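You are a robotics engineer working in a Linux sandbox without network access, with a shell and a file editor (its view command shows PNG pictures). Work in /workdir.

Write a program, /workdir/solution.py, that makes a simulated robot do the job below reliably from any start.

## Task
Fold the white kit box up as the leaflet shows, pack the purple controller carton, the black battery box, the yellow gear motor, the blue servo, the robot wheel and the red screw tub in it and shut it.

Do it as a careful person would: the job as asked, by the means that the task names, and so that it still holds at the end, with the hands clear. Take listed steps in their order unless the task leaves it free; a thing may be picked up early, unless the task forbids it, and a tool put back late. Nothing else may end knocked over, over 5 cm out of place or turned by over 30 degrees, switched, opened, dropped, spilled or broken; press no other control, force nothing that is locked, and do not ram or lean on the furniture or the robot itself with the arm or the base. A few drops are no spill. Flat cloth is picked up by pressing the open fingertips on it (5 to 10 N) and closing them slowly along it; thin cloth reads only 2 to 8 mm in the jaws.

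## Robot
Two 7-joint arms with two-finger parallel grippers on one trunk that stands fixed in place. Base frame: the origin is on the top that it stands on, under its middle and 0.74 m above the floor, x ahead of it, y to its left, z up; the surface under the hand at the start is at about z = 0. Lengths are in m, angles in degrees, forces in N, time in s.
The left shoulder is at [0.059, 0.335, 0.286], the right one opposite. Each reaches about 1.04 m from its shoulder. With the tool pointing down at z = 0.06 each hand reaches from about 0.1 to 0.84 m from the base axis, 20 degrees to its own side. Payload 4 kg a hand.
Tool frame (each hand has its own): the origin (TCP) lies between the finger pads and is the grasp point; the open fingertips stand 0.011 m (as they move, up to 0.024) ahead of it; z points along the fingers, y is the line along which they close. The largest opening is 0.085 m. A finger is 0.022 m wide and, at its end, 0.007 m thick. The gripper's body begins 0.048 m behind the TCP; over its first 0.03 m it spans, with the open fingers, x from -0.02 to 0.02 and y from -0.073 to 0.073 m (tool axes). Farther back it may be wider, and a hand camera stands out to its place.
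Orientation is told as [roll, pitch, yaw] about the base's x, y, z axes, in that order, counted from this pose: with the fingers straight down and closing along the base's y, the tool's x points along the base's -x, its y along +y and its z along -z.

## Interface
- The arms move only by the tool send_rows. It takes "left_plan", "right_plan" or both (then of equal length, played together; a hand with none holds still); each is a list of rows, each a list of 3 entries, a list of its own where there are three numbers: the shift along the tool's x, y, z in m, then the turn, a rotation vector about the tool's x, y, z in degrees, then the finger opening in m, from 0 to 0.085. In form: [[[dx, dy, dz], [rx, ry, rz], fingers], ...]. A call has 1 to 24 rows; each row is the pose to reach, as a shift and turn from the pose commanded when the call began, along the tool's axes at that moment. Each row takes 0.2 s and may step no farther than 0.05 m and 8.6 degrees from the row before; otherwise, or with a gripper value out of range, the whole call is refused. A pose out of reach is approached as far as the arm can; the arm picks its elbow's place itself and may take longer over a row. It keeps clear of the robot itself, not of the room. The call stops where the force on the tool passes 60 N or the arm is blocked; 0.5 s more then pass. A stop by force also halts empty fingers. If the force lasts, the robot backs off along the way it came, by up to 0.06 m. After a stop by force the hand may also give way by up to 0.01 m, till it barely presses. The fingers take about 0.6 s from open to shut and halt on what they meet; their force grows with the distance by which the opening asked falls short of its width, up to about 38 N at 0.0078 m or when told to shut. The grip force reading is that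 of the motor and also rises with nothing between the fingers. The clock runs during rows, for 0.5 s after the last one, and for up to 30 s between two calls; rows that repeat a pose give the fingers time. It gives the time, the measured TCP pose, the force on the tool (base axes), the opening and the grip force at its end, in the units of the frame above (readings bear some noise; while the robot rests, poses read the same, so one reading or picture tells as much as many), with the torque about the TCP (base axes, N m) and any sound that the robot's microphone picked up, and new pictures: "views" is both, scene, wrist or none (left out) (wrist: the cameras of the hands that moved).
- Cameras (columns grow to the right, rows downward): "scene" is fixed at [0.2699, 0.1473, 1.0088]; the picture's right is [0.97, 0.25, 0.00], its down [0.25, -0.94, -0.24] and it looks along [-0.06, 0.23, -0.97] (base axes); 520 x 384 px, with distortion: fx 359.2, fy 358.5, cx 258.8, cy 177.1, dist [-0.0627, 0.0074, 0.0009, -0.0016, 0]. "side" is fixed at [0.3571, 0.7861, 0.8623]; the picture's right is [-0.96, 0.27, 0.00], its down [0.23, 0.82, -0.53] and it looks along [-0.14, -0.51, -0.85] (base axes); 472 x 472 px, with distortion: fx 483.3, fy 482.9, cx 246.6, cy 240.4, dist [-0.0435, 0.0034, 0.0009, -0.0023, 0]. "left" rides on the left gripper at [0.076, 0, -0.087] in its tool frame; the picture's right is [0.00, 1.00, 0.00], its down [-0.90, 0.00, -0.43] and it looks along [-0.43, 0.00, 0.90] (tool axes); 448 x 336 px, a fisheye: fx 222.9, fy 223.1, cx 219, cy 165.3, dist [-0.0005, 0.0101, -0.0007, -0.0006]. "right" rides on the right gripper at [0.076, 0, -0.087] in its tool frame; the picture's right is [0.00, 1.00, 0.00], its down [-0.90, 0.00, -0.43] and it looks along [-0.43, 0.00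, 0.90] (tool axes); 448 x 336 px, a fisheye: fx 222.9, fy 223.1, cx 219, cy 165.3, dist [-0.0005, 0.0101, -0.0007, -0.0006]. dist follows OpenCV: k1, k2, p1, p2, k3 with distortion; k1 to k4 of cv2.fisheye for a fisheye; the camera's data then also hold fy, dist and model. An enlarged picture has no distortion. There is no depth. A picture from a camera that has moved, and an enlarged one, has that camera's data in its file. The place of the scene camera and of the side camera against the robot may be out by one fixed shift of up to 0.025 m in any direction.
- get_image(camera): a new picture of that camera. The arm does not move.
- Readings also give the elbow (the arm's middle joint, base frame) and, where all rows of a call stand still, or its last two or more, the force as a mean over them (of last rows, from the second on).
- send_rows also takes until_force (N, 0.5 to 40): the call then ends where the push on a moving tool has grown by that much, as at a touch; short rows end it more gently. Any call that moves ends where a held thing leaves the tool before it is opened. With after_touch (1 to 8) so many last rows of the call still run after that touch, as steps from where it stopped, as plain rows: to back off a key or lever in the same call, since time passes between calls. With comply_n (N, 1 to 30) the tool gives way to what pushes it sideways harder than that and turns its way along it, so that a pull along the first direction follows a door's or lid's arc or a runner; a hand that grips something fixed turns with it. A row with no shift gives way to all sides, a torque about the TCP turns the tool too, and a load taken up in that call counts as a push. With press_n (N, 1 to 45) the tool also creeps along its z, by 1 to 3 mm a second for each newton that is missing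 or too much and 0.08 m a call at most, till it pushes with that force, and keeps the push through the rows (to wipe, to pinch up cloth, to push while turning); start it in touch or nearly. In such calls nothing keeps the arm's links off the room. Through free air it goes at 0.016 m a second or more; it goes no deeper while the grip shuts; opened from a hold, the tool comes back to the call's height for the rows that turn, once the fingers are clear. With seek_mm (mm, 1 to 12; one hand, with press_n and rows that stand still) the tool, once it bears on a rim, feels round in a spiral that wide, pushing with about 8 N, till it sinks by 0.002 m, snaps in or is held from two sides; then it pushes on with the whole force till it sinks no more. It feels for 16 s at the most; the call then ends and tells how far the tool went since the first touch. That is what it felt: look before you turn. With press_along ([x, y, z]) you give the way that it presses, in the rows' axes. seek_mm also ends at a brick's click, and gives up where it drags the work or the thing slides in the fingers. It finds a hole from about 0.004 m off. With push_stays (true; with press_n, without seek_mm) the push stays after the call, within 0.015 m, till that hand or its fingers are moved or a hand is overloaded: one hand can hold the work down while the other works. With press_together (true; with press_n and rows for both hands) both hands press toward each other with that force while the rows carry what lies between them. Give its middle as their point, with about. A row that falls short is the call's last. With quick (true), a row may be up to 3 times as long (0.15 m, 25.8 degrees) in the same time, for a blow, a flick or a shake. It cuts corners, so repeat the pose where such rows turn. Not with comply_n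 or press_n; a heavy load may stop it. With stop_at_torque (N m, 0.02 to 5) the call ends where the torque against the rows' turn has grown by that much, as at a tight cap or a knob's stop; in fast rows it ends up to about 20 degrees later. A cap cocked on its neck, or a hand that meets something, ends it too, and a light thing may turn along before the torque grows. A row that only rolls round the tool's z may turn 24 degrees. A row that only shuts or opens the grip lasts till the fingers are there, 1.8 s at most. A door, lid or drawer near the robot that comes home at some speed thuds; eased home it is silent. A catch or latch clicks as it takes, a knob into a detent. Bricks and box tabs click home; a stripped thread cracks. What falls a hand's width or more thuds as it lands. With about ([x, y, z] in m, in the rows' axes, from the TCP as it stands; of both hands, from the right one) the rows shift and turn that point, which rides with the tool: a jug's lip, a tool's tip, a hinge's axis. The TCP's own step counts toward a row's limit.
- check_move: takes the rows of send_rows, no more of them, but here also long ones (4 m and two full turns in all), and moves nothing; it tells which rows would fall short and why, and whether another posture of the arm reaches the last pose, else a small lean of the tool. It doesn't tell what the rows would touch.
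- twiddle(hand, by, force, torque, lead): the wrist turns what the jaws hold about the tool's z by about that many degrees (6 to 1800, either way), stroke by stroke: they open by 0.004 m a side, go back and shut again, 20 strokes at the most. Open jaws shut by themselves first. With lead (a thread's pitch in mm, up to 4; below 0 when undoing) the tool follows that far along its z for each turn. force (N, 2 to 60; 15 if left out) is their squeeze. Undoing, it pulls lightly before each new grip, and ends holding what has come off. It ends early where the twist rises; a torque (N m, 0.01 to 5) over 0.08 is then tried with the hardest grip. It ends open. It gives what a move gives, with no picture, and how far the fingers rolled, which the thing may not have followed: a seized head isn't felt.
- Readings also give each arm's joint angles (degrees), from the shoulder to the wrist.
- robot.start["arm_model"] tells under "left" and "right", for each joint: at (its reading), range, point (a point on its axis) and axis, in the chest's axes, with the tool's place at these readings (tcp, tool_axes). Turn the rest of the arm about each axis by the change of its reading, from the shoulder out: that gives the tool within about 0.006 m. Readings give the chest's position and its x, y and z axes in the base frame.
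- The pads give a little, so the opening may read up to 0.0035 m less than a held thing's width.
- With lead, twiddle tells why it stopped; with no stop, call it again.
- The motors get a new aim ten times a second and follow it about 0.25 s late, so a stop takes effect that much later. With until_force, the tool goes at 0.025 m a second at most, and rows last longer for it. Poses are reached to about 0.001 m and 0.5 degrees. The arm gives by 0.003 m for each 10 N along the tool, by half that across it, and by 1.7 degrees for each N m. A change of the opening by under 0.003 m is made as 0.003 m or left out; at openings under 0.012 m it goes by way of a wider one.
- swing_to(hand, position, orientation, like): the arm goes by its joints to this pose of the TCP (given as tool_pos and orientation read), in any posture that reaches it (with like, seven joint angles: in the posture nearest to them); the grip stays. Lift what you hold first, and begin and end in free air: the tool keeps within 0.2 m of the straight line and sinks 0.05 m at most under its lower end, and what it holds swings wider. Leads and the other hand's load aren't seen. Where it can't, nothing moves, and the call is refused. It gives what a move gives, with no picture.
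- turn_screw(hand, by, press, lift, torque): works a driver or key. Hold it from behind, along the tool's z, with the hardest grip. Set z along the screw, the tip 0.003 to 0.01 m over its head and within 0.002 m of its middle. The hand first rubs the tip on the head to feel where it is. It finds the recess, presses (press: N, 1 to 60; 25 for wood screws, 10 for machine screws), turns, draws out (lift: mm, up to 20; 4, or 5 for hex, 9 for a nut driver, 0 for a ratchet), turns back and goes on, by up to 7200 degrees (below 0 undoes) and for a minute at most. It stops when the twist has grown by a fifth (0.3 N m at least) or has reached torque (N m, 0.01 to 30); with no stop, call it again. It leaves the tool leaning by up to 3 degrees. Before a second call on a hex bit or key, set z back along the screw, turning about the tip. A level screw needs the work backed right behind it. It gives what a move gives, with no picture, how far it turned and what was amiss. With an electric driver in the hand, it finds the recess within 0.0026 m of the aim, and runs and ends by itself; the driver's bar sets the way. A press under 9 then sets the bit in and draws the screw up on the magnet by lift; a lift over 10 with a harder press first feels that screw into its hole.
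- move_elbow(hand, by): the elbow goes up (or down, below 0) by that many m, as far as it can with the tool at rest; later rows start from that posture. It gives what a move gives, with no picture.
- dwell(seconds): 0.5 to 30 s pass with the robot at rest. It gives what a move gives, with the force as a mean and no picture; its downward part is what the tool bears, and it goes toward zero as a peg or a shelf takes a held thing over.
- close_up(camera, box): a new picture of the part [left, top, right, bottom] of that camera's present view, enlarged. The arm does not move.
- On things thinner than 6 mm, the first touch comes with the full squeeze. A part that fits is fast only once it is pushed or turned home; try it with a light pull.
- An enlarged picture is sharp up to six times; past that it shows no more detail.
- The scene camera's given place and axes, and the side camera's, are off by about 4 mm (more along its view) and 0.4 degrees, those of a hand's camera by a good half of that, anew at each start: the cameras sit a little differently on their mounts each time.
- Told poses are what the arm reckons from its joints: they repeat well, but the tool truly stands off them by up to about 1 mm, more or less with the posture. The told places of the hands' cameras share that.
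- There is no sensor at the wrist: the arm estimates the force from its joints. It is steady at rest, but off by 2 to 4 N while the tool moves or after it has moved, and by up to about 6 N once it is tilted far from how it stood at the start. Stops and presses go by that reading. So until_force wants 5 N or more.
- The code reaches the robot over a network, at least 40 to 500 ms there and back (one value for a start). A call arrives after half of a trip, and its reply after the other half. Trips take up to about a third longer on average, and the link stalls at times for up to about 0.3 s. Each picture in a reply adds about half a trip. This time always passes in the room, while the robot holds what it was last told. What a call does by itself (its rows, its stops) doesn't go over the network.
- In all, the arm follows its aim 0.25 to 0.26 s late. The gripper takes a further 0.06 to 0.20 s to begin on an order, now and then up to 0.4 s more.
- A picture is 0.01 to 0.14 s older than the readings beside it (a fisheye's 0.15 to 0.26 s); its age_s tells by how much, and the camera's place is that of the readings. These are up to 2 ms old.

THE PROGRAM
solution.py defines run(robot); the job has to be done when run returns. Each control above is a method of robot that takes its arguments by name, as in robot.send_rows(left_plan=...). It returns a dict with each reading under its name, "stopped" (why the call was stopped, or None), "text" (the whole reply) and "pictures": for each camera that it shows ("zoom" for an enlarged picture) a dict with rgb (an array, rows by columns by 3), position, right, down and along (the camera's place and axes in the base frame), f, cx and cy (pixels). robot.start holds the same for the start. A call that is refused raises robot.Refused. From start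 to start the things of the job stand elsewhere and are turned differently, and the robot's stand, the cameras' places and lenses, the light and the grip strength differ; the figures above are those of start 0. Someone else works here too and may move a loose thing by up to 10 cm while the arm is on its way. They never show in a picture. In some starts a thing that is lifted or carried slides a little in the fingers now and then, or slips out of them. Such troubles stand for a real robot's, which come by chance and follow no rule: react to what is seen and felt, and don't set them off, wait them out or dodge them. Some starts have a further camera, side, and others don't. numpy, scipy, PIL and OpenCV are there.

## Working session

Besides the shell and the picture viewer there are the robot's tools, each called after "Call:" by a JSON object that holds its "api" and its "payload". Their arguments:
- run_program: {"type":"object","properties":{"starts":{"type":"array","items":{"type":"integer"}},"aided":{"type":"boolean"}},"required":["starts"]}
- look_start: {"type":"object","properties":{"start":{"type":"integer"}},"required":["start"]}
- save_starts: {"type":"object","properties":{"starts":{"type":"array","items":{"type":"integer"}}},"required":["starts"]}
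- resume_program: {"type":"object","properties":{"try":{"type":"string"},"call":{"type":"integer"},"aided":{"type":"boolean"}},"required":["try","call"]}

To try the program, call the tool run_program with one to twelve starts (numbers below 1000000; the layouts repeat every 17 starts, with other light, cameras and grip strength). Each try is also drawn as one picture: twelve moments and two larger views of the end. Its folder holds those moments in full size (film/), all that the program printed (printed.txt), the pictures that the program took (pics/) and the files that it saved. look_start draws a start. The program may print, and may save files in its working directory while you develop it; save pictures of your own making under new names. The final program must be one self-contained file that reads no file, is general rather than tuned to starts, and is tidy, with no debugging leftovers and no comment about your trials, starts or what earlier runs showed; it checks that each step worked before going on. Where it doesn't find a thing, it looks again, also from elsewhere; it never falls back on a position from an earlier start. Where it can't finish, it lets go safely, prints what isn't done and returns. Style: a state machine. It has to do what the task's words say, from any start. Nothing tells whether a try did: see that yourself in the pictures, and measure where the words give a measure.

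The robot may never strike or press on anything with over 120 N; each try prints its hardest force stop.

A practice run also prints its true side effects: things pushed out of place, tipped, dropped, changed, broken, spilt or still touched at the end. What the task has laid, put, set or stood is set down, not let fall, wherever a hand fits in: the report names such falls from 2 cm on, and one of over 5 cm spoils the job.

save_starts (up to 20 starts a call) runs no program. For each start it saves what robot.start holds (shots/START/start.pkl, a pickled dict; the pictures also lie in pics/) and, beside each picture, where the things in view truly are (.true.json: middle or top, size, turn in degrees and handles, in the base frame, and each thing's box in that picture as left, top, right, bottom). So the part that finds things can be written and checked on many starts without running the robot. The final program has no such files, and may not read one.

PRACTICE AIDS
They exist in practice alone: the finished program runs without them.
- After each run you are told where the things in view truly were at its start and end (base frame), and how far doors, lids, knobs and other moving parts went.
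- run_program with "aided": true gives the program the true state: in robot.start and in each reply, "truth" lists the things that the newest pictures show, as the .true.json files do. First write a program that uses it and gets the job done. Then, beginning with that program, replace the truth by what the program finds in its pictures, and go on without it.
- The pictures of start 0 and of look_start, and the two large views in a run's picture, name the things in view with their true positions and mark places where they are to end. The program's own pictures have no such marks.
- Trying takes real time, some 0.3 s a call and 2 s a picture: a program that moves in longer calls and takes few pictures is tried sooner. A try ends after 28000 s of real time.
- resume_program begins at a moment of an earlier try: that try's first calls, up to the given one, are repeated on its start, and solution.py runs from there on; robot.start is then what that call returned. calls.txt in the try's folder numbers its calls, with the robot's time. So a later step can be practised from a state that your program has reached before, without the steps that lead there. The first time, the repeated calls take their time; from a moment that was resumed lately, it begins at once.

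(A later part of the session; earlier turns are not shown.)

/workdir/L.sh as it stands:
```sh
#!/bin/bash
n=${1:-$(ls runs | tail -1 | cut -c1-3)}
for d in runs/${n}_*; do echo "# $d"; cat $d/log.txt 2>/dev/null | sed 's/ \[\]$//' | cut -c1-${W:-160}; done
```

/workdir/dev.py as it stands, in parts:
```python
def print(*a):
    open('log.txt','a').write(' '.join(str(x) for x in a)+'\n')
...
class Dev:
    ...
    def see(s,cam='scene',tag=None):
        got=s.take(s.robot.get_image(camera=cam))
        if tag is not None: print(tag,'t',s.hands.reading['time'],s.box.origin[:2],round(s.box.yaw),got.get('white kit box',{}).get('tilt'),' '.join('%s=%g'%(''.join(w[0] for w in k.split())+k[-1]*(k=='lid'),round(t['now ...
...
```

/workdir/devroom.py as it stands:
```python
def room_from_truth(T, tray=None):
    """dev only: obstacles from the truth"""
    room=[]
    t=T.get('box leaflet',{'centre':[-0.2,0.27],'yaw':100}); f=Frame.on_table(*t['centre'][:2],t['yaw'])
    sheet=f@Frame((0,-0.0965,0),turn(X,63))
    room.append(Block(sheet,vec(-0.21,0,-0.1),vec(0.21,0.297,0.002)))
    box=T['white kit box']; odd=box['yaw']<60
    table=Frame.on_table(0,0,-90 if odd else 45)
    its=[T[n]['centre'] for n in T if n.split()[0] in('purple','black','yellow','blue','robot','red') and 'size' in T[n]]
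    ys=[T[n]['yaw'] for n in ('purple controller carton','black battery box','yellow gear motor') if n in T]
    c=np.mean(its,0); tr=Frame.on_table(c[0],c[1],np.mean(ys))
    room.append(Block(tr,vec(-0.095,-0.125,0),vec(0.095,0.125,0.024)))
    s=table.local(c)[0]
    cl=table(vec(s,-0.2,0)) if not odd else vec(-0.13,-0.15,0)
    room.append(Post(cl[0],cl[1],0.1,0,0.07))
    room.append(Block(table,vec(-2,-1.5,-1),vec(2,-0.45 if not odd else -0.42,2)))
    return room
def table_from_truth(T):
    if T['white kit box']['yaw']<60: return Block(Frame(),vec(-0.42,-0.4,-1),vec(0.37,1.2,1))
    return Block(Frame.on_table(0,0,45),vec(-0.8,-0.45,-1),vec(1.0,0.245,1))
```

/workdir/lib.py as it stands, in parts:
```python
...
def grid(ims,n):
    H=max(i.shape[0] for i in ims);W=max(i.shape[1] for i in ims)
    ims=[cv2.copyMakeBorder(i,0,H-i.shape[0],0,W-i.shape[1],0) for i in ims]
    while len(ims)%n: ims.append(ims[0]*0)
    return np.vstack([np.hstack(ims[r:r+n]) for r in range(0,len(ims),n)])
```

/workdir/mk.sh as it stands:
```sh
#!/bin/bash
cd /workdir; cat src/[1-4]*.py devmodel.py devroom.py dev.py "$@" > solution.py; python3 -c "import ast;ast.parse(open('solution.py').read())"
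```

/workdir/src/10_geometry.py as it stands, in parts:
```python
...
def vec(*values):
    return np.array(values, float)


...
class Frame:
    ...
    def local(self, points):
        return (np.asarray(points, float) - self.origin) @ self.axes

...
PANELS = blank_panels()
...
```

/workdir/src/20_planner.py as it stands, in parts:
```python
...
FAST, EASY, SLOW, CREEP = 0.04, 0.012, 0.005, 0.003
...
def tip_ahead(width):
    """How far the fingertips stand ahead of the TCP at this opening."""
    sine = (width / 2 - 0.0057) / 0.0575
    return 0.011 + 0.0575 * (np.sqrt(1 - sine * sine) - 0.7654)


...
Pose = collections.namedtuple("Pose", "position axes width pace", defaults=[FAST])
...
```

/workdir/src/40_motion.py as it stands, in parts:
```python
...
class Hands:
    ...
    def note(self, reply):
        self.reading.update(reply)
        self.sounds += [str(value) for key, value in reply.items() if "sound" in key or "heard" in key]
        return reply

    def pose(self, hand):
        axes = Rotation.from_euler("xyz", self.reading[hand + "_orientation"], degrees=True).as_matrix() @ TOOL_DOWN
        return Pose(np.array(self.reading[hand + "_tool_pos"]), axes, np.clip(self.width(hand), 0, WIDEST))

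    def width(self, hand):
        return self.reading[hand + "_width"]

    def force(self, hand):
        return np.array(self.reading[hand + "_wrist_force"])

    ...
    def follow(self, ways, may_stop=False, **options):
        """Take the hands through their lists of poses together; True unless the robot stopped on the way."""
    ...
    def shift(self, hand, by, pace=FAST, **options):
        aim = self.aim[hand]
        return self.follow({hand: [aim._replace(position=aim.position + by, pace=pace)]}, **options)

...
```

View /workdir/runs/018_start2/film.png

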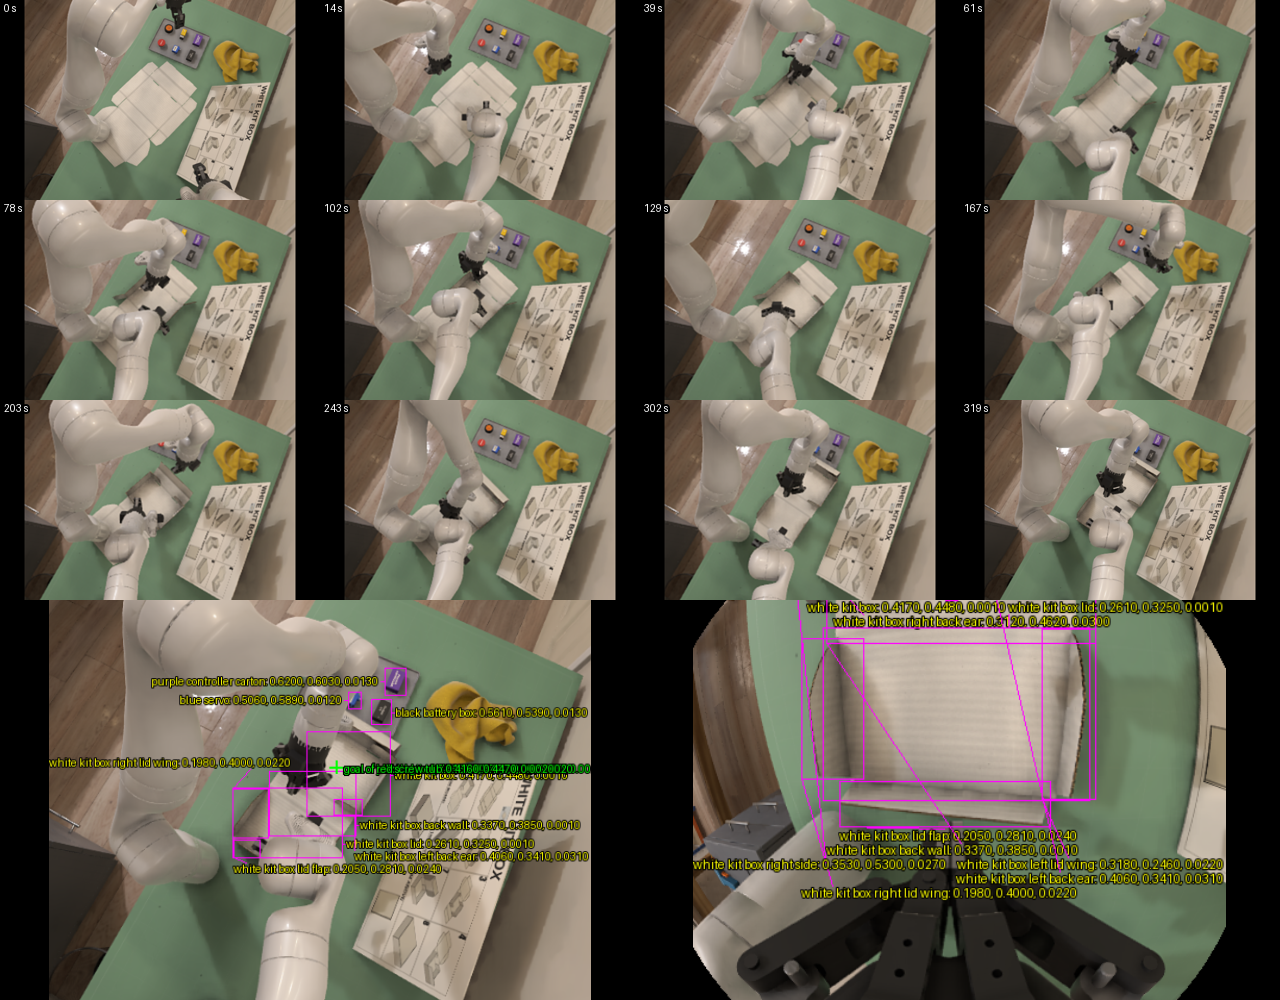

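```bash
cd /workdir && ls runs/018_start4/pics/*.png | xargs -n1 basename | tr '\n' ' '; python3 - <<'E'
from lib import *
import glob
fs=sorted(glob.glob('runs/018_start4/pics/*.png'))
fs=[f for f in fs if 'left' in f or 'right' in f]
g=sorted(glob.glob('runs/018_start2/pics/*.png')); g=[f for f in g if 'left' in f or 'right' in f]
print(len(fs),len(g))
ims=[]
for f in [fs[i] for i in (7,8,10,14,15)]+[g[14]]:
    im=cv2.imread(f); im=cv2.resize(im,None,fx=1.3,fy=1.3,interpolation=cv2.INTER_CUBIC); cv2.putText(im,f[9:-4],(3,14),0,0.5,(0,0,255),1); ims.append(im)
cv2.imwrite('v/a.png',grid(ims,3))
E
```

```text
000_left.png 000_right.png 000_scene.png 000_side.png 001_scene.png 014_left.png 017_left.png 020_left.png 032_right.png 035_right.png 038_right.png 052_right.png 065_left.png 078_left.png 087_left.png 099_left.png 110_left.png 115_left.png 127_left.png 137_right.png 139_right.png 143_right.png 154_left.png 156_left.png 159_left.png 166_left.png 176_right.png 178_right.png 182_right.png 183_scene.png 26 25
```

View /workdir/v/a.png

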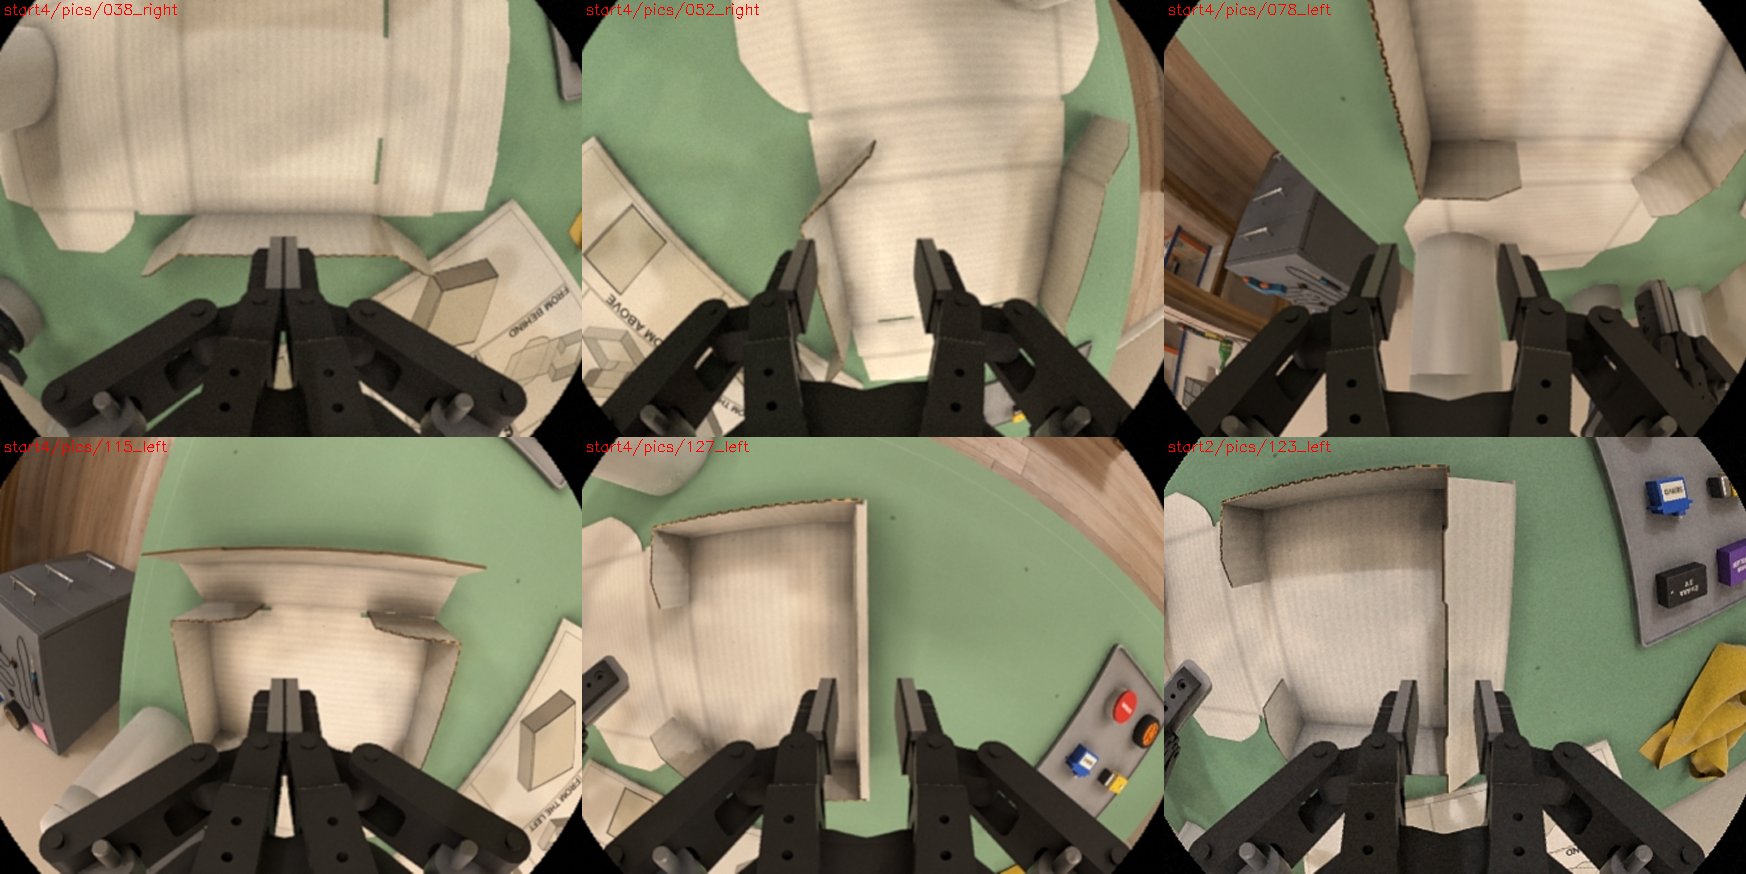

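```bash
cd /workdir && sed -n '38,54p;115,128p' runs/018_start4/calls.txt | cut -c1-150; python3 - <<'E'
import cv2
im=cv2.imread('v/blank.png'); print(im.shape)
E
cat > e10.py <<'E'
def run(robot):
    d=Dev(robot,4); H=d.hands; h='left'; p=H.pose(h); d.see('left','start'); hinge=d.box@PANELS['front wall'].hinge
    H.aim[h]=p._replace(width=0.026); H.aim['right']=H.aim['right']._replace(width=0)
    print(hinge.local(p.position+p.axes[:,2]*tip_ahead(0.026)), hinge.local(H.pose('right').position))
    def go(pad,up,w,n=1,pace=CREEP,al=0):
        tip=hinge(vec(pad+w/2,al,up)); r=H.follow({h:[Pose(tip-p.axes[:,2]*tip_ahead(w),p.axes,w,pace)]*n})
        t=H.reading['text']
        d.see(h,'%s lag%s w%.4f F%s'%((pad,up,w),((H.pose(h).position-H.aim[h].position)@hinge.axes*1000).round(1),H.width(h),H.force(h)))
        if 'click' in t or 'sound' in t: print(t)
    go(-0.002,0.08,0,2,EASY)
    for z in (0.06,0.056,0.053,0.05,0.047,0.06): go(-0.002,z,0,2)
E
./mk.sh e10.py
```

```text
38 84.1 s send_rows
39 85.4 s send_rows
40 85.7 s get_image
41 93.8 s swing_to
42 95.4 s swing_to
43 96.8 s send_rows
44 98.3 s send_rows
45 99.8 s send_rows
46 100.9 s send_rows
47 107.0 s send_rows
48 110.9 s send_rows
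49 112.2 s send_rows
50 112.4 s get_image
51 114.5 s swing_to
52 116.2 s swing_to
53 117.6 s send_rows
54 119.7 s send_rows
115 270.7 s swing_to
116 272.5 s swing_to
117 273.5 s send_rows
118 274.8 s send_rows
119 276.3 s send_rows
120 277.4 s send_rows
121 279.9 s send_rows
122 282.4 s send_rows
123 284.0 s send_rows
124 284.2 s get_image
125 289.2 s send_rows
126 289.4 s get_image
127 291.5 s send_rows
128 292.8 s send_rows
(1400, 900, 3)
```

Call:
{"api": "resume_program", "payload": {"try": "runs/018_start4", "call": 127, "aided": true}}

```text
start 4: the program ran to its end; ended at 311 s after 17 calls; force stops 0; side effects: kit box inner is still touched; kit box lid is still touched; picture: runs/019_start4/film.png
truly, at the start (base frame, m): white kit box middle [0.298, 0.37, 0.001], turned 110.0 degrees; purple controller carton middle [0.62, 0.601, 0.013], turned -140.0 degrees; white kit box inside top [0.297, 0.369, 0.002], turned 110.0 degrees; black battery box middle [0.551, 0.546, 0.013], turned -143.0 degrees; yellow gear motor middle [0.572, 0.66, 0.014], turned -139.0 degrees; blue servo middle [0.505, 0.604, 0.012], turned -142.0 degrees; robot wheel middle [0.524, 0.72, 0.013], turned -138.0 degrees; red screw tub middle [0.456, 0.665, 0.014], turned -141.0 degrees; box leaflet middle [0.499, 0.135, 0.133], turned -122.0 degrees; white kit box right side middle [0.255, 0.49, 0.001], turned to 0.0 degrees (shut 90.0, open 0.0); white kit box left side middle [0.34, 0.25, 0.001], turned to 0.0 degrees (shut 90.0, open 0.0); white kit box right back ear middle [0.16, 0.456, 0.001], turned to 0.0 degrees (shut 90.0, open 0.0); white kit box left back ear middle [0.245, 0.216, 0.001], turned to 0.0 degrees (shut 90.0, open 0.0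); white kit box right front ear middle [0.351, 0.524, 0.001], turned to -0.0 degrees (shut 90.0, open 0.0); white kit box left front ear middle [0.436, 0.284, 0.001], turned to -0.0 degrees (shut 90.0, open 0.0); white kit box left lid wing middle [0.147, 0.191, 0.001], turned to 0.0 degrees (shut 90.0, open 0.0)
truly, at the end (base frame, m): white kit box middle [0.279, 0.361, 0.002], turned 159.0 degrees; purple controller carton middle [0.62, 0.601, 0.013], turned -140.0 degrees; white kit box inside top [0.279, 0.36, 0.003], turned 159.0 degrees; black battery box middle [0.551, 0.546, 0.013], turned -143.0 degrees; yellow gear motor middle [0.572, 0.66, 0.014], turned -139.0 degrees; blue servo middle [0.505, 0.604, 0.012], turned -142.0 degrees; robot wheel middle [0.524, 0.72, 0.013], turned -138.0 degrees; red screw tub middle [0.456, 0.665, 0.014], turned -141.0 degrees; white kit box inner wall middle [0.31, 0.441, 0.053], turned to 62.7 degrees (shut 90.0, open 0.0); white kit box right lid wing middle [0.096, 0.215, 0.001], turned to 0.5 degrees (shut 90.0, open 0.0); white kit box wall top middle [0.319, 0.464, 0.042], turned to 50.7 degrees (shut 90.0, open 0.0); white kit box front wall middle [0.313, 0.447, 0.02], turned to 47.7 degrees (shut 90.0, open 0.0); white kit box lid middle [0.207, 0.176, 0.001], turned to 3.1 degrees (shut 90.0, open 0.0); white kit box right front ear middle [0.238, 0.457, 0.029], turned to 86.8 degrees (shut 90.0, open 0.0); white kit box left front ear middle [0.375, 0.403, 0.03], turned to 87.2 degrees (shut 90.0, open 0.0); white kit box lid flap middle [0.181, 0.11, 0.024], turned to 90.5 degrees (shut 90.0, open 0.0)
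truly, parts that move: white kit box right side turns from 90 (shut) to 0 (open) degrees: 0 at the start, 0 to 164.8 on the way, 86.2 at the end; white kit box left side turns from 90 (shut) to 0 (open) degrees: 0 at the start, 0 to 161.8 on the way, 84.6 at the end; white kit box right back ear turns from 90 (shut) to 0 (open) degrees: 0 at the start, -80.4 to 148.8 on the way, 87.4 at the end; white kit box left back ear turns from 90 (shut) to 0 (open) degrees: 0 at the start, -65.5 to 96.8 on the way, 41.6 at the end; white kit box right front ear turns from 90 (shut) to 0 (open) degrees: -0 at the start, -74 to 141.5 on the way, 86.8 at the end; white kit box left front ear turns from 90 (shut) to 0 (open) degrees: -0 at the start, -65.6 to 142.1 on the way, 87.2 at the end; white kit box left lid wing turns from 90 (shut) to 0 (open) degrees: 0 at the start, 0 to 172 on the way, 90.7 at the end; white kit box back wall turns from 90 (shut) to 0 (open) degrees: -0 at the start, -4 to 0.3 on the way, -4 at the end
```

```bash
cd /workdir && cat > C.sh <<'E'
#!/bin/bash
# ./C.sh run t0 t1 : calls between two times
awk -v a=$2 -v b=$3 '$2>=a && $2<=b {printf "%s:%s:%s ", $1,$2,substr($4,1,4)} END {print ""}' runs/$1*/calls.txt
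E
chmod +x C.sh; ./C.sh 018_start4 213 241; ./C.sh 018_start4 58 86; python3 - <<'E'
import cv2
im=cv2.imread('v/blank.png'); c=im[930:1330,420:800]; cv2.imwrite('v/a.png',cv2.resize(c,None,fx=2.5,fy=2.5,interpolation=cv2.INTER_CUBIC))
E
cat mos.py
```

```text
89:213.2:send 90:213.4:get_ 91:217.7:swin 92:221.7:swin 93:223.1:send 94:224.5:send 95:226.1:send 96:227.2:send 97:232.7:send 98:238.2:send 99:239.5:send 100:239.7:get_ 
29:58.0:send 30:58.2:get_ 31:65.8:swin 32:68.0:swin 33:69.7:send 34:71.0:send 35:72.5:send 36:73.4:send 37:80.2:send 38:84.1:send 39:85.4:send 40:85.7:get_ 
from lib import *
import glob
res=0.0004; xr=(-0.18,0.18); yr=(-0.21,0.35)
acc=0;ws=0
for p in sorted(glob.glob('runs/003_start6/pics/*zoom.png')):
    c=loadpic(p); H,W=c['rgb'].shape[:2]
    w=np.outer(np.hanning(H),np.hanning(W)).astype(np.float32)**2
    o=ortho(c,(0.275,0.306),146,xr,yr,res,z=0.002).astype(float); w=ortho(c,(0.275,0.306),146,xr,yr,res,z=0.002,rgb=w)[...,None]
    acc=acc+o*w; ws=ws+w
im=(acc/(ws+1e-20)).astype(np.uint8)[:,:,::-1].copy()
cv2.imwrite('v/blank.png',im)
for x in np.arange(-0.16,0.17,0.02):
    u=int((x-xr[0])/res); cv2.line(im,(u,0),(u,10),(0,0,255)); cv2.putText(im,'%d'%round(x*1000),(u-14,24),0,0.4,(0,0,255))
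for y in np.arange(-0.2,0.35,0.02):
    v=int((yr[1]-y)/res); cv2.line(im,(0,v),(10,v),(0,0,255)); cv2.putText(im,'%d'%round(y*1000),(12,v+4),0,0.4,(0,0,255))
cv2.imwrite('v/a.png',im)
```

View /workdir/v/a.png

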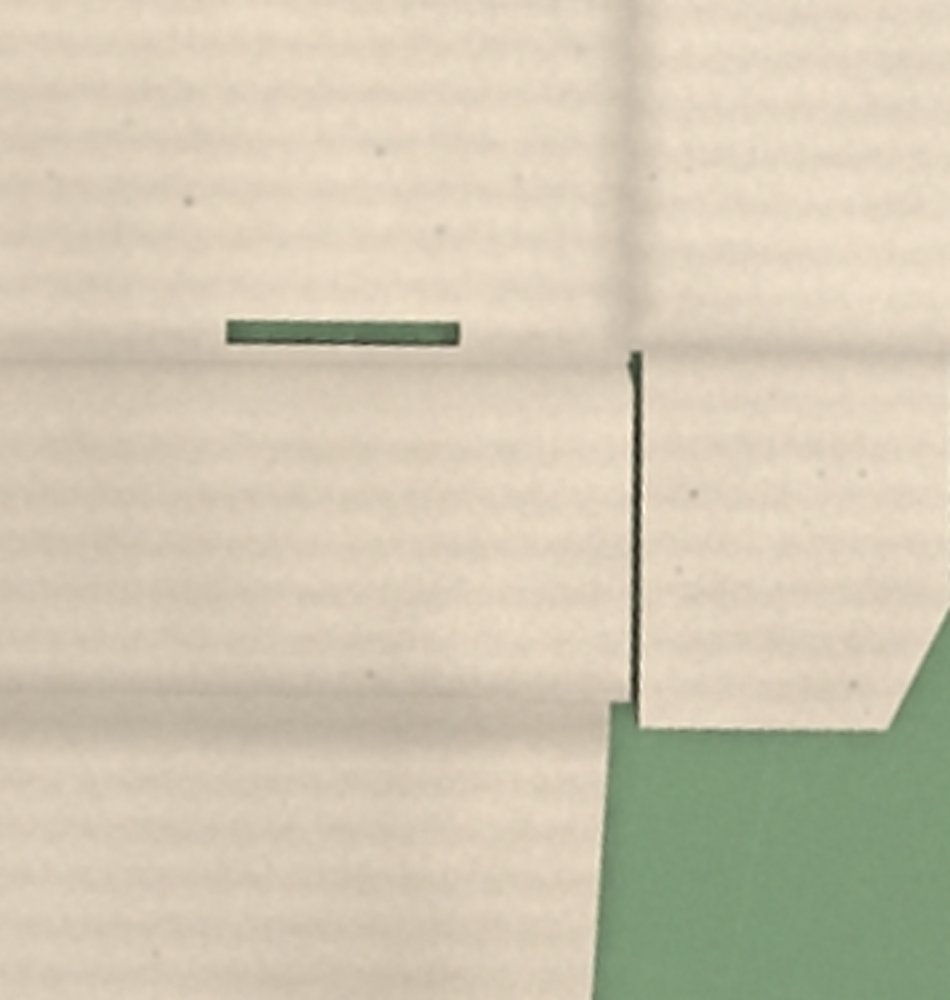

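```bash
cd /workdir && cat > e10.py <<'E'
def run(robot):
    d=Dev(robot,4); H=d.hands; h='left'; p=H.pose(h); d.see('left','start'); hinge=d.box@PANELS['front wall'].hinge
    H.aim[h]=p._replace(width=0.014); H.aim['right']=H.aim['right']._replace(width=0)
    print(hinge.local(p.position+p.axes[:,2]*tip_ahead(0.014)), hinge.local(H.pose('right').position))
    def go(pad,up,w,n=1,pace=CREEP,al=0,see=True):
        tip=hinge(vec(pad+w/2,al,up)); r=H.follow({h:[Pose(tip-p.axes[:,2]*tip_ahead(w),p.axes,w,pace)]*n})
        t=H.reading['text']
        if see: d.see(h,'%s lag%s w%.4f F%s'%((pad,up,w),((H.pose(h).position-H.aim[h].position)@hinge.axes*1000).round(1),H.width(h),H.force(h)))
        if 'click' in t or 'sound' in t or 'hear' in t: print(t)
    for r in [(0.075, 0.075, 0.014), (0.03, 0.08, 0.03), (0.0, 0.08, 0.06),(-0.025, 0.075, 0.075), (-0.038, 0.056, 0.075)]: go(*r,pace=SLOW,see=False)
    for r in [(-0.038, 0.04, 0.075),(-0.034, 0.026, 0.05), (-0.02, 0.018, 0.026), (-0.013, 0.018, 0.014),(-0.006, 0.023, 0.005), (-0.005, 0.024, 0.0), (-0.005, 0.017, 0.0),(-0.016, 0.017, 0.026)]: go(*r)
    go(-0.016,0.08,0.026,1,EASY)
    go(-0.002,0.08,0,2,EASY)
    for z in (0.06,0.056,0.053,0.05,0.047,0.06): go(-0.002,z,0,2)
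E
./mk.sh e10.py
```

```text
(no output)
```

Call:
{"api": "resume_program", "payload": {"try": "runs/018_start4", "call": 96, "aided": true}}

```text
start 4: the program ran to its end; ended at 268 s after 39 calls; force stops 0; side effects: kit box is still touched; kit box inner is still touched; picture: runs/020_start4/film.png
truly, at the start (base frame, m): white kit box middle [0.298, 0.37, 0.001], turned 110.0 degrees; purple controller carton middle [0.62, 0.601, 0.013], turned -140.0 degrees; white kit box inside top [0.297, 0.369, 0.002], turned 110.0 degrees; black battery box middle [0.551, 0.546, 0.013], turned -143.0 degrees; yellow gear motor middle [0.572, 0.66, 0.014], turned -139.0 degrees; blue servo middle [0.505, 0.604, 0.012], turned -142.0 degrees; robot wheel middle [0.524, 0.72, 0.013], turned -138.0 degrees; red screw tub middle [0.456, 0.665, 0.014], turned -141.0 degrees; box leaflet middle [0.499, 0.135, 0.133], turned -122.0 degrees; white kit box right side middle [0.255, 0.49, 0.001], turned to 0.0 degrees (shut 90.0, open 0.0); white kit box left side middle [0.34, 0.25, 0.001], turned to 0.0 degrees (shut 90.0, open 0.0); white kit box right back ear middle [0.16, 0.456, 0.001], turned to 0.0 degrees (shut 90.0, open 0.0); white kit box left back ear middle [0.245, 0.216, 0.001], turned to 0.0 degrees (shut 90.0, open 0.0); white kit box right front ear middle [0.351, 0.524, 0.001], turned to -0.0 degrees (shut 90.0, open 0.0); white kit box left front ear middle [0.436, 0.284, 0.001], turned to -0.0 degrees (shut 90.0, open 0.0); white kit box left lid wing middle [0.147, 0.191, 0.001], turned to 0.0 degrees (shut 90.0, open 0.0)
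truly, at the end (base frame, m): white kit box middle [0.278, 0.364, 0.001], turned 159.0 degrees; purple controller carton middle [0.62, 0.601, 0.013], turned -140.0 degrees; white kit box inside top [0.277, 0.363, 0.002], turned 159.0 degrees; black battery box middle [0.551, 0.546, 0.013], turned -143.0 degrees; yellow gear motor middle [0.572, 0.66, 0.014], turned -139.0 degrees; blue servo middle [0.505, 0.604, 0.012], turned -142.0 degrees; robot wheel middle [0.524, 0.72, 0.013], turned -138.0 degrees; red screw tub middle [0.456, 0.665, 0.014], turned -141.0 degrees; white kit box inner wall middle [0.308, 0.442, 0.053], turned to 63.0 degrees (shut 90.0, open 0.0); white kit box back wall middle [0.241, 0.27, 0.001], turned to 0.1 degrees (shut 90.0, open 0.0); white kit box right back ear middle [0.182, 0.322, 0.028], turned to 87.4 degrees (shut 90.0, open 0.0); white kit box wall top middle [0.317, 0.466, 0.043], turned to 52.3 degrees (shut 90.0, open 0.0); white kit box front wall middle [0.311, 0.45, 0.021], turned to 48.5 degrees (shut 90.0, open 0.0); white kit box left front ear middle [0.372, 0.406, 0.029], turned to 88.0 degrees (shut 90.0, open 0.0); white kit box right front ear middle [0.236, 0.459, 0.029], turned to 87.3 degrees (shut 90.0, open 0.0); white kit box right side middle [0.182, 0.401, 0.028], turned to 87.5 degrees (shut 90.0, open 0.0)
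truly, parts that move: white kit box right side turns from 90 (shut) to 0 (open) degrees: 0 at the start, 0 to 164.8 on the way, 87.5 at the end; white kit box left side turns from 90 (shut) to 0 (open) degrees: 0 at the start, 0 to 161.8 on the way, 84.4 at the end; white kit box right back ear turns from 90 (shut) to 0 (open) degrees: 0 at the start, -80.4 to 148.8 on the way, 87.4 at the end; white kit box left back ear turns from 90 (shut) to 0 (open) degrees: 0 at the start, -65.5 to 96.8 on the way, 41.6 at the end; white kit box right front ear turns from 90 (shut) to 0 (open) degrees: -0 at the start, -74 to 141.5 on the way, 87.3 at the end; white kit box left front ear turns from 90 (shut) to 0 (open) degrees: -0 at the start, -65.6 to 142.1 on the way, 88 at the end; white kit box left lid wing turns from 90 (shut) to 0 (open) degrees: 0 at the start, 0 to 0.6 on the way, 0.6 at the end; white kit box back wall turns from 90 (shut) to 0 (open) degrees: -0 at the start, -3.5 to 1.7 on the way, 0.1 at the end
```

```bash
cd /workdir && W=200 ./L.sh
```

```text
# runs/020_start4
start t 227.2 [0.277 0.363] 159 0 rbe=87 iw=9 rs=85 lbe=42 wt=26 ls=84 rfe=87
[0.0813 0.0009 0.1308] [-0.1336  0.0224  0.0234]
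(-0.038, 0.04, 0.075) lag[-0.4  0.6  1.1] w0.0772 F[-0.5  0.8  2.9] t 241.8 [0.277 0.363] 159 0 wt=59 fw=91 iw=56 rbe=87 lfe=94 rfe=94 rs=87
(-0.034, 0.026, 0.05) lag[0.5 0.3 0.6] w0.0508 F[1.  0.  1.6] t 243.7 [0.277 0.363] 159 0 wt=83 iw=53 fw=88 rbe=87 lfe=90 rfe=90 rs=89
(-0.02, 0.018, 0.026) lag[-0.5  0.8  0.3] w0.0260 F[-1.7 -1.1 -0.9] t 245.1 [0.277 0.364] 159 0 iw=70 wt=87 fw=89 rbe=87 lfe=90 rfe=90 rs=89
(-0.013, 0.018, 0.014) lag[ 0.2  0.9 -0.3] w0.0156 F[-1.  -0.2 -0.3] t 246.9 [0.277 0.364] 159 0 wt=90 iw=77 fw=89 rbe=87 lfe=90 rfe=90 rs=89
(-0.006, 0.023, 0.005) lag[ 0.6  0.7 -1. ] w0.0096 F[ 0.7  1.1 -3.1] t 248.3 [0.277 0.364] 159 1 wt=74 iw=103 fw=90 rbe=87 lfe=90 rfe=90 rs=89
(-0.005, 0.024, 0.0) lag[ 2.1  0.6 -1. ] w0.0081 F[ 1.4  5.7 -2.5] t 249.5 [0.277 0.364] 159 2 wt=73 iw=105 fw=90 bw=2 rbe=87 lfe=90 rfe=90 rs=89
(-0.005, 0.017, 0.0) lag[2.8 0.2 1.9] w0.0075 F[0.3 4.3 7.4] t 251.2 [0.277 0.364] 159 0 wt=72 iw=106 fw=90 rbe=87 lfe=91 rfe=91 rs=89
(-0.016, 0.017, 0.026) lag[ 0.1  0.2 -0.2] w0.0260 F[-0.9 -0.9 -0.8] t 252.9 [0.277 0.364] 159 0 iw=92 fw=89 wt=72 rbe=87 lfe=90 rfe=90 rs=88
(-0.016, 0.08, 0.026) lag[0.5 0.2 0.1] w0.0260 F[ 0.8  0.2 -0.9] t 255.2 [0.278 0.364] 159 0 iw=59 rbe=87 wt=49 fw=51 rs=86 lfe=87 rfe=87
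(-0.002, 0.08, 0) lag[ 0.1  0.1 -0.3] w0.0000 F[ 0.5 -0.7 -0.3] t 256.6 [0.278 0.364] 159 0 iw=59 rbe=87 wt=49 fw=51 rs=86 lfe=87 rfe=87
(-0.002, 0.06, 0) lag[ 0.3 -0.3  0.3] w0.0000 F[ 0.3 -0.2  1. ] t 259.2 [0.278 0.364] 159 0 iw=63 wt=51 rbe=87 fw=50 lfe=88 rfe=87 rs=87
(-0.002, 0.056, 0) lag[0.6 0.  1. ] w0.0000 F[ 1.7 -0.4  3.3] t 260.9 [0.278 0.364] 159 0 iw=66 wt=53 rbe=87 fw=49 lfe=90 rfe=89 rs=90
(-0.002, 0.053, 0) lag[0.7 0.1 3.5] w0.0000 F[ 0.3 -0.8 10.3] t 262.3 [0.278 0.364] 159 0 iw=66 wt=53 rbe=87 fw=49 lfe=90 rfe=88 rs=90
(-0.002, 0.05, 0) lag[ 0.9 -0.1  6.2] w0.0000 F[-0.9 -0.6 17. ] t 263.8 [0.278 0.364] 159 0 iw=66 wt=53 rbe=87 fw=49 lfe=89 rfe=88 rs=90
(-0.002, 0.047, 0) lag[ 1. -0.  9.] w0.0000 F[-2.3 -0.5 26.3] t 265.2 [0.278 0.364] 159 0 iw=66 wt=53 rbe=87 fw=49 lfe=89 rfe=88 rs=90
(-0.002, 0.06, 0) lag[0.  0.6 0.3] w0.0000 F[ 1.  -1.3 -0.2] t 267.5 [0.278 0.364] 159 0 iw=63 rbe=87 wt=52 fw=48 lfe=88 rfe=87 rs=88
```

```bash
cd /workdir && python3 - <<'E'
s=open('e10.py').read()
i=s.index("    for r in [(-0.038, 0.04")
s=s[:i]+'''    for r in [(-0.038, 0.04, 0.075),(-0.034, 0.026, 0.05)]: go(*r,see=False)
    for r in [(-0.02, 0.009, 0.026), (-0.016, 0.009, 0.018),(-0.010, 0.013, 0.018), (-0.006, 0.018, 0.018), (-0.003, 0.021, 0.018), (-0.003, 0.012, 0.018),(-0.016, 0.017, 0.026)]: go(*r,pace=0.002)
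    go(-0.016,0.08,0.026,1,EASY)
    go(-0.002,0.08,0,2,EASY,see=False)
    for z in (0.056,0.053,0.05,0.047,0.06): go(-0.002,z,0,2)
'''
open('e10.py','w').write(s)
E
./mk.sh e10.py
```

```text
(no output)
```

Call:
{"api": "resume_program", "payload": {"try": "runs/018_start4", "call": 96, "aided": true}}

```text
start 4: the program ran to its end; ended at 271 s after 37 calls; force stops 0; side effects: kit box is still touched; kit box inner is still touched; picture: runs/021_start4/film.png
truly, at the start (base frame, m): white kit box middle [0.298, 0.37, 0.001], turned 110.0 degrees; purple controller carton middle [0.62, 0.601, 0.013], turned -140.0 degrees; white kit box inside top [0.297, 0.369, 0.002], turned 110.0 degrees; black battery box middle [0.551, 0.546, 0.013], turned -143.0 degrees; yellow gear motor middle [0.572, 0.66, 0.014], turned -139.0 degrees; blue servo middle [0.505, 0.604, 0.012], turned -142.0 degrees; robot wheel middle [0.524, 0.72, 0.013], turned -138.0 degrees; red screw tub middle [0.456, 0.665, 0.014], turned -141.0 degrees; box leaflet middle [0.499, 0.135, 0.133], turned -122.0 degrees; white kit box right side middle [0.255, 0.49, 0.001], turned to 0.0 degrees (shut 90.0, open 0.0); white kit box left side middle [0.34, 0.25, 0.001], turned to 0.0 degrees (shut 90.0, open 0.0); white kit box right back ear middle [0.16, 0.456, 0.001], turned to 0.0 degrees (shut 90.0, open 0.0); white kit box left back ear middle [0.245, 0.216, 0.001], turned to 0.0 degrees (shut 90.0, open 0.0); white kit box right front ear middle [0.351, 0.524, 0.001], turned to -0.0 degrees (shut 90.0, open 0.0); white kit box left front ear middle [0.436, 0.284, 0.001], turned to -0.0 degrees (shut 90.0, open 0.0); white kit box left lid wing middle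 [0.147, 0.191, 0.001], turned to 0.0 degrees (shut 90.0, open 0.0)
truly, at the end (base frame, m): white kit box middle [0.278, 0.371, 0.001], turned 161.0 degrees; purple controller carton middle [0.62, 0.601, 0.013], turned -140.0 degrees; white kit box inside top [0.277, 0.37, 0.002], turned 161.0 degrees; black battery box middle [0.551, 0.546, 0.013], turned -143.0 degrees; yellow gear motor middle [0.572, 0.66, 0.014], turned -139.0 degrees; blue servo middle [0.505, 0.604, 0.012], turned -142.0 degrees; robot wheel middle [0.524, 0.72, 0.013], turned -138.0 degrees; red screw tub middle [0.456, 0.665, 0.014], turned -141.0 degrees; white kit box inner wall middle [0.306, 0.454, 0.05], turned to 61.0 degrees (shut 90.0, open 0.0); white kit box back wall middle [0.245, 0.275, 0.001], turned to 0.0 degrees (shut 90.0, open 0.0); white kit box right back ear middle [0.184, 0.325, 0.028], turned to 87.3 degrees (shut 90.0, open 0.0); white kit box wall top middle [0.314, 0.478, 0.039], turned to 58.0 degrees (shut 90.0, open 0.0); white kit box front wall middle [0.308, 0.46, 0.019], turned to 42.6 degrees (shut 90.0, open 0.0); white kit box left front ear middle [0.37, 0.415, 0.029], turned to 92.2 degrees (shut 90.0, open 0.0); white kit box right front ear middle [0.232, 0.463, 0.028], turned to 90.5 degrees (shut 90.0, open 0.0); white kit box right side middle [0.181, 0.404, 0.028], turned to 88.0 degrees (shut 90.0, open 0.0)
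truly, parts that move: white kit box right side turns from 90 (shut) to 0 (open) degrees: 0 at the start, 0 to 90.3 on the way, 88 at the end; white kit box left side turns from 90 (shut) to 0 (open) degrees: 0 at the start, 0 to 84.4 on the way, 84.4 at the end; white kit box right back ear turns from 90 (shut) to 0 (open) degrees: 0 at the start, 0 to 87.4 on the way, 87.3 at the end; white kit box left back ear turns from 90 (shut) to 0 (open) degrees: 0 at the start, 0 to 41.6 on the way, 41.6 at the end; white kit box right front ear turns from 90 (shut) to 0 (open) degrees: -0 at the start, -0 to 96.2 on the way, 90.5 at the end; white kit box left front ear turns from 90 (shut) to 0 (open) degrees: -0 at the start, -0 to 95.5 on the way, 92.2 at the end; white kit box left lid wing turns from 90 (shut) to 0 (open) degrees: 0 at the start, 0 to 0 on the way, 0 at the end; white kit box back wall turns from 90 (shut) to 0 (open) degrees: 0.1 at the start, 0 to 0.1 on the way, 0 at the end
```

```bash
cd /workdir && W=200 ./L.sh
```

```text
# runs/021_start4
start t 227.2 [0.277 0.363] 159 0 rbe=87 iw=9 rs=85 lbe=42 wt=26 ls=84 rfe=87
[0.0813 0.0009 0.1308] [-0.1336  0.0224  0.0234]
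(-0.02, 0.009, 0.026) lag[-0.   0.2 -0.2] w0.0264 F[ 0.2 -2.2  0.6] t 245.2 [0.277 0.364] 159 0 iw=65 fw=89 wt=97 rbe=87 lfe=90 rfe=90 rs=90
(-0.016, 0.009, 0.018) lag[ 0.1  0.3 -0.2] w0.0260 F[ 0.  -1.5 -0.2] t 247.1 [0.277 0.364] 159 0 iw=85 fw=89 wt=82 rbe=87 lfe=90 rfe=90 rs=89
(-0.01, 0.013, 0.018) lag[ 0.3  0.3 -0.3] w0.0179 F[-2.  -1.3 -0.5] t 250.1 [0.278 0.367] 160 0 iw=86 fw=89 wt=83 rbe=87 lfe=90 rfe=90 rs=89
(-0.006, 0.018, 0.018) lag[-0.1  0.9 -0.7] w0.0179 F[-1.3 -2.4 -1.1] t 251.9 [0.278 0.369] 160 0 wt=82 iw=87 fw=89 rbe=87 lfe=90 rfe=90 rs=89
(-0.003, 0.021, 0.018) lag[-0.5  0.9 -0.3] w0.0179 F[-0.5 -2.4 -0.6] t 253.6 [0.278 0.371] 161 0 wt=82 iw=88 fw=89 rbe=87 lfe=90 rfe=90 rs=89
(-0.003, 0.012, 0.018) lag[-1.4 -0.6  1.6] w0.0185 F[-0.9 -3.5  3.6] t 255.7 [0.278 0.371] 161 0 iw=88 fw=89 wt=82 rbe=87 lfe=90 rfe=90 rs=89
(-0.016, 0.017, 0.026) lag[ 0.5 -0.1 -0.2] w0.0252 F[1.  0.5 0.6] t 257.9 [0.278 0.371] 161 0 iw=75 wt=80 fw=89 rbe=87 lfe=90 rfe=90 rs=89
(-0.016, 0.08, 0.026) lag[0.6 0.1 0.2] w0.0244 F[ 1.3 -0.4 -0.8] t 260.1 [0.278 0.371] 161 0 iw=48 rbe=87 wt=51 fw=50 lfe=87 rs=86 lbe=42
(-0.002, 0.056, 0) lag[ 0.7 -0.2  2.4] w0.0000 F[-0.6 -0.3  5.1] t 264.1 [0.278 0.371] 161 0 iw=60 rbe=87 wt=61 fw=41 lfe=91 rfe=90 rs=90
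(-0.002, 0.053, 0) lag[ 0.7 -0.2  5.1] w0.0000 F[-1.8 -0.8 13.8] t 265.5 [0.278 0.371] 161 0 iw=60 rbe=87 wt=61 fw=41 lfe=91 rfe=90 rs=90
(-0.002, 0.05, 0) lag[ 0.9 -0.2  7.9] w0.0000 F[-3.3 -0.7 22.8] t 267.0 [0.278 0.371] 161 0 iw=62 rbe=87 wt=60 fw=40 lfe=91 rfe=90 rs=90
(-0.002, 0.047, 0) lag[ 0.7 -0.2 10.5] w0.0000 F[-3.7  1.4 29.6] t 268.4 [0.278 0.371] 161 0 iw=64 rbe=87 wt=58 fw=40 lfe=92 rfe=91 rs=90
(-0.002, 0.06, 0) lag[-0.5 -0.3  0.2] w0.0000 F[ 0.4 -0.5 -0.3] t 270.6 [0.278 0.371] 161 0 iw=61 rbe=87 wt=58 fw=43 lfe=92 rfe=90 rs=88
```

```bash
cd /workdir && cat > e11.py <<'E'
def run(robot):
    d=Dev(robot,4); H=d.hands; h='left'; H.aim['right']=H.aim['right']._replace(width=0); H.aim[h]=H.aim[h]._replace(width=0.014)
    def st(t): print(t,H.reading['time'],H.force('right'),H.pose('right').position)
    st('start')
    for i in range(4): H.shift(h,vec(0,0,0.005*(-1)**i)); st('row')
    H.note(robot.dwell(seconds=5)); st('dwell')
    a=H.aim['right'].axes
    r=H.note(robot.send_rows(right_plan=[[[0,0,0],[0,0,0],0]]*6,press_n=20,press_along=(a.T@-Z).tolist(),push_stays=True)); st('press'); print(r['text'][:300])
    for i in range(4): H.shift(h,vec(0,0,0.005*(-1)**i)); st('row')
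    H.note(robot.dwell(seconds=5)); st('dwell')
E
./mk.sh e11.py
```

```text
(no output)
```

Call:
{"api": "resume_program", "payload": {"try": "runs/018_start4", "call": 96, "aided": true}}

```text
start 4: the program ran to its end; ended at 250 s after 12 calls; force stops 0; side effects: kit box is still touched; picture: runs/022_start4/film.png
truly, at the start (base frame, m): white kit box middle [0.298, 0.37, 0.001], turned 110.0 degrees; purple controller carton middle [0.62, 0.601, 0.013], turned -140.0 degrees; white kit box inside top [0.297, 0.369, 0.002], turned 110.0 degrees; black battery box middle [0.551, 0.546, 0.013], turned -143.0 degrees; yellow gear motor middle [0.572, 0.66, 0.014], turned -139.0 degrees; blue servo middle [0.505, 0.604, 0.012], turned -142.0 degrees; robot wheel middle [0.524, 0.72, 0.013], turned -138.0 degrees; red screw tub middle [0.456, 0.665, 0.014], turned -141.0 degrees; box leaflet middle [0.499, 0.135, 0.133], turned -122.0 degrees; white kit box right side middle [0.255, 0.49, 0.001], turned to 0.0 degrees (shut 90.0, open 0.0); white kit box left side middle [0.34, 0.25, 0.001], turned to 0.0 degrees (shut 90.0, open 0.0); white kit box right back ear middle [0.16, 0.456, 0.001], turned to 0.0 degrees (shut 90.0, open 0.0); white kit box left back ear middle [0.245, 0.216, 0.001], turned to 0.0 degrees (shut 90.0, open 0.0); white kit box right front ear middle [0.351, 0.524, 0.001], turned to -0.0 degrees (shut 90.0, open 0.0); white kit box left front ear middle [0.436, 0.284, 0.001], turned to -0.0 degrees (shut 90.0, open 0.0); white kit box left lid wing middle [0.147, 0.191, 0.001], turned to 0.0 degrees (shut 90.0, open 0.0)
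truly, at the end (base frame, m): white kit box middle [0.277, 0.364, 0.001], turned 159.0 degrees; purple controller carton middle [0.62, 0.601, 0.013], turned -140.0 degrees; white kit box inside top [0.277, 0.363, 0.002], turned 159.0 degrees; black battery box middle [0.551, 0.546, 0.013], turned -143.0 degrees; yellow gear motor middle [0.572, 0.66, 0.014], turned -139.0 degrees; blue servo middle [0.505, 0.604, 0.012], turned -142.0 degrees; robot wheel middle [0.524, 0.72, 0.013], turned -138.0 degrees; red screw tub middle [0.456, 0.665, 0.014], turned -141.0 degrees; white kit box back wall middle [0.241, 0.27, 0.001], turned to 0.1 degrees (shut 90.0, open 0.0); white kit box right back ear middle [0.181, 0.322, 0.029], turned to 87.4 degrees (shut 90.0, open 0.0); white kit box inner wall middle [0.321, 0.478, 0.066], turned to 8.7 degrees (shut 90.0, open 0.0); white kit box right side middle [0.181, 0.401, 0.027], turned to 85.4 degrees (shut 90.0, open 0.0); white kit box left back ear middle [0.323, 0.247, 0.029], turned to 41.6 degrees (shut 90.0, open 0.0); white kit box wall top middle [0.318, 0.472, 0.039], turned to 25.5 degrees (shut 90.0, open 0.0); white kit box left side middle [0.374, 0.327, 0.027], turned to 84.4 degrees (shut 90.0, open 0.0); white kit box right front ear middle [0.235, 0.46, 0.03], turned to 86.7 degrees (shut 90.0, open 0.0)
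truly, parts that move: white kit box right side turns from 90 (shut) to 0 (open) degrees: 0 at the start, 0 to 85.4 on the way, 85.4 at the end; white kit box left side turns from 90 (shut) to 0 (open) degrees: 0 at the start, 0 to 84.4 on the way, 84.4 at the end; white kit box right back ear turns from 90 (shut) to 0 (open) degrees: 0 at the start, 0 to 87.4 on the way, 87.4 at the end; white kit box left back ear turns from 90 (shut) to 0 (open) degrees: 0 at the start, 0 to 41.6 on the way, 41.6 at the end; white kit box right front ear turns from 90 (shut) to 0 (open) degrees: -0 at the start, -0 to 86.7 on the way, 86.7 at the end; white kit box left front ear turns from 90 (shut) to 0 (open) degrees: -0 at the start, -0 to -0 on the way, -0 at the end; white kit box left lid wing turns from 90 (shut) to 0 (open) degrees: 0 at the start, 0 to 0 on the way, 0 at the end; white kit box back wall turns from 90 (shut) to 0 (open) degrees: 0.1 at the start, 0.1 to 0.1 on the way, 0.1 at the end
```

```bash
cd /workdir && W=300 ./L.sh
```

```text
# runs/022_start4
start 227.2 [-1.6 -6.8 14.6] [0.235  0.3161 0.0234]
row 229.9 [-1.7 -4.1 14.3] [0.2351 0.3163 0.0234]
row 230.8 [-1.6 -4.1 14.2] [0.2351 0.3164 0.0234]
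row 231.7 [-1.6 -4.1 14.1] [0.2352 0.3164 0.0234]
row 232.6 [-1.7 -4.  14.1] [0.2352 0.3164 0.0234]
dwell 238.4 [-1.6 -3.8 14. ] [0.2353 0.3165 0.0234]
press 240.3 [-1.9 -7.  20.2] [0.2353 0.3166 0.0231]
time: 240.3
left_tool_pos: [0.337, 0.5076, 0.1545]
left_orientation: [0.3, 11.9, -21.3]
left_wrist_force: [1.0, 0.2, -0.3]
left_mean force: [0.92, 0.2, -0.4]
left_ft_torque: [-0.06, -0.02, 0.01]
left_width: 0.014
left_gripper_force: 0.2
left_joint angles: [5.9, 23.6, 40.8, 115.7, -6.7, 53.0, -121.0]
row 241.2 [-1.9 -6.8 20.1] [0.2354 0.3167 0.0232]
row 242.1 [-1.7 -6.7 20. ] [0.2354 0.3168 0.0233]
row 243.0 [-1.7 -6.6 20. ] [0.2355 0.3169 0.0232]
row 243.9 [-1.7 -6.5 20. ] [0.2355 0.3169 0.0233]
dwell 249.7 [-1.5 -5.9 19.7] [0.2356 0.3172 0.0233]
```

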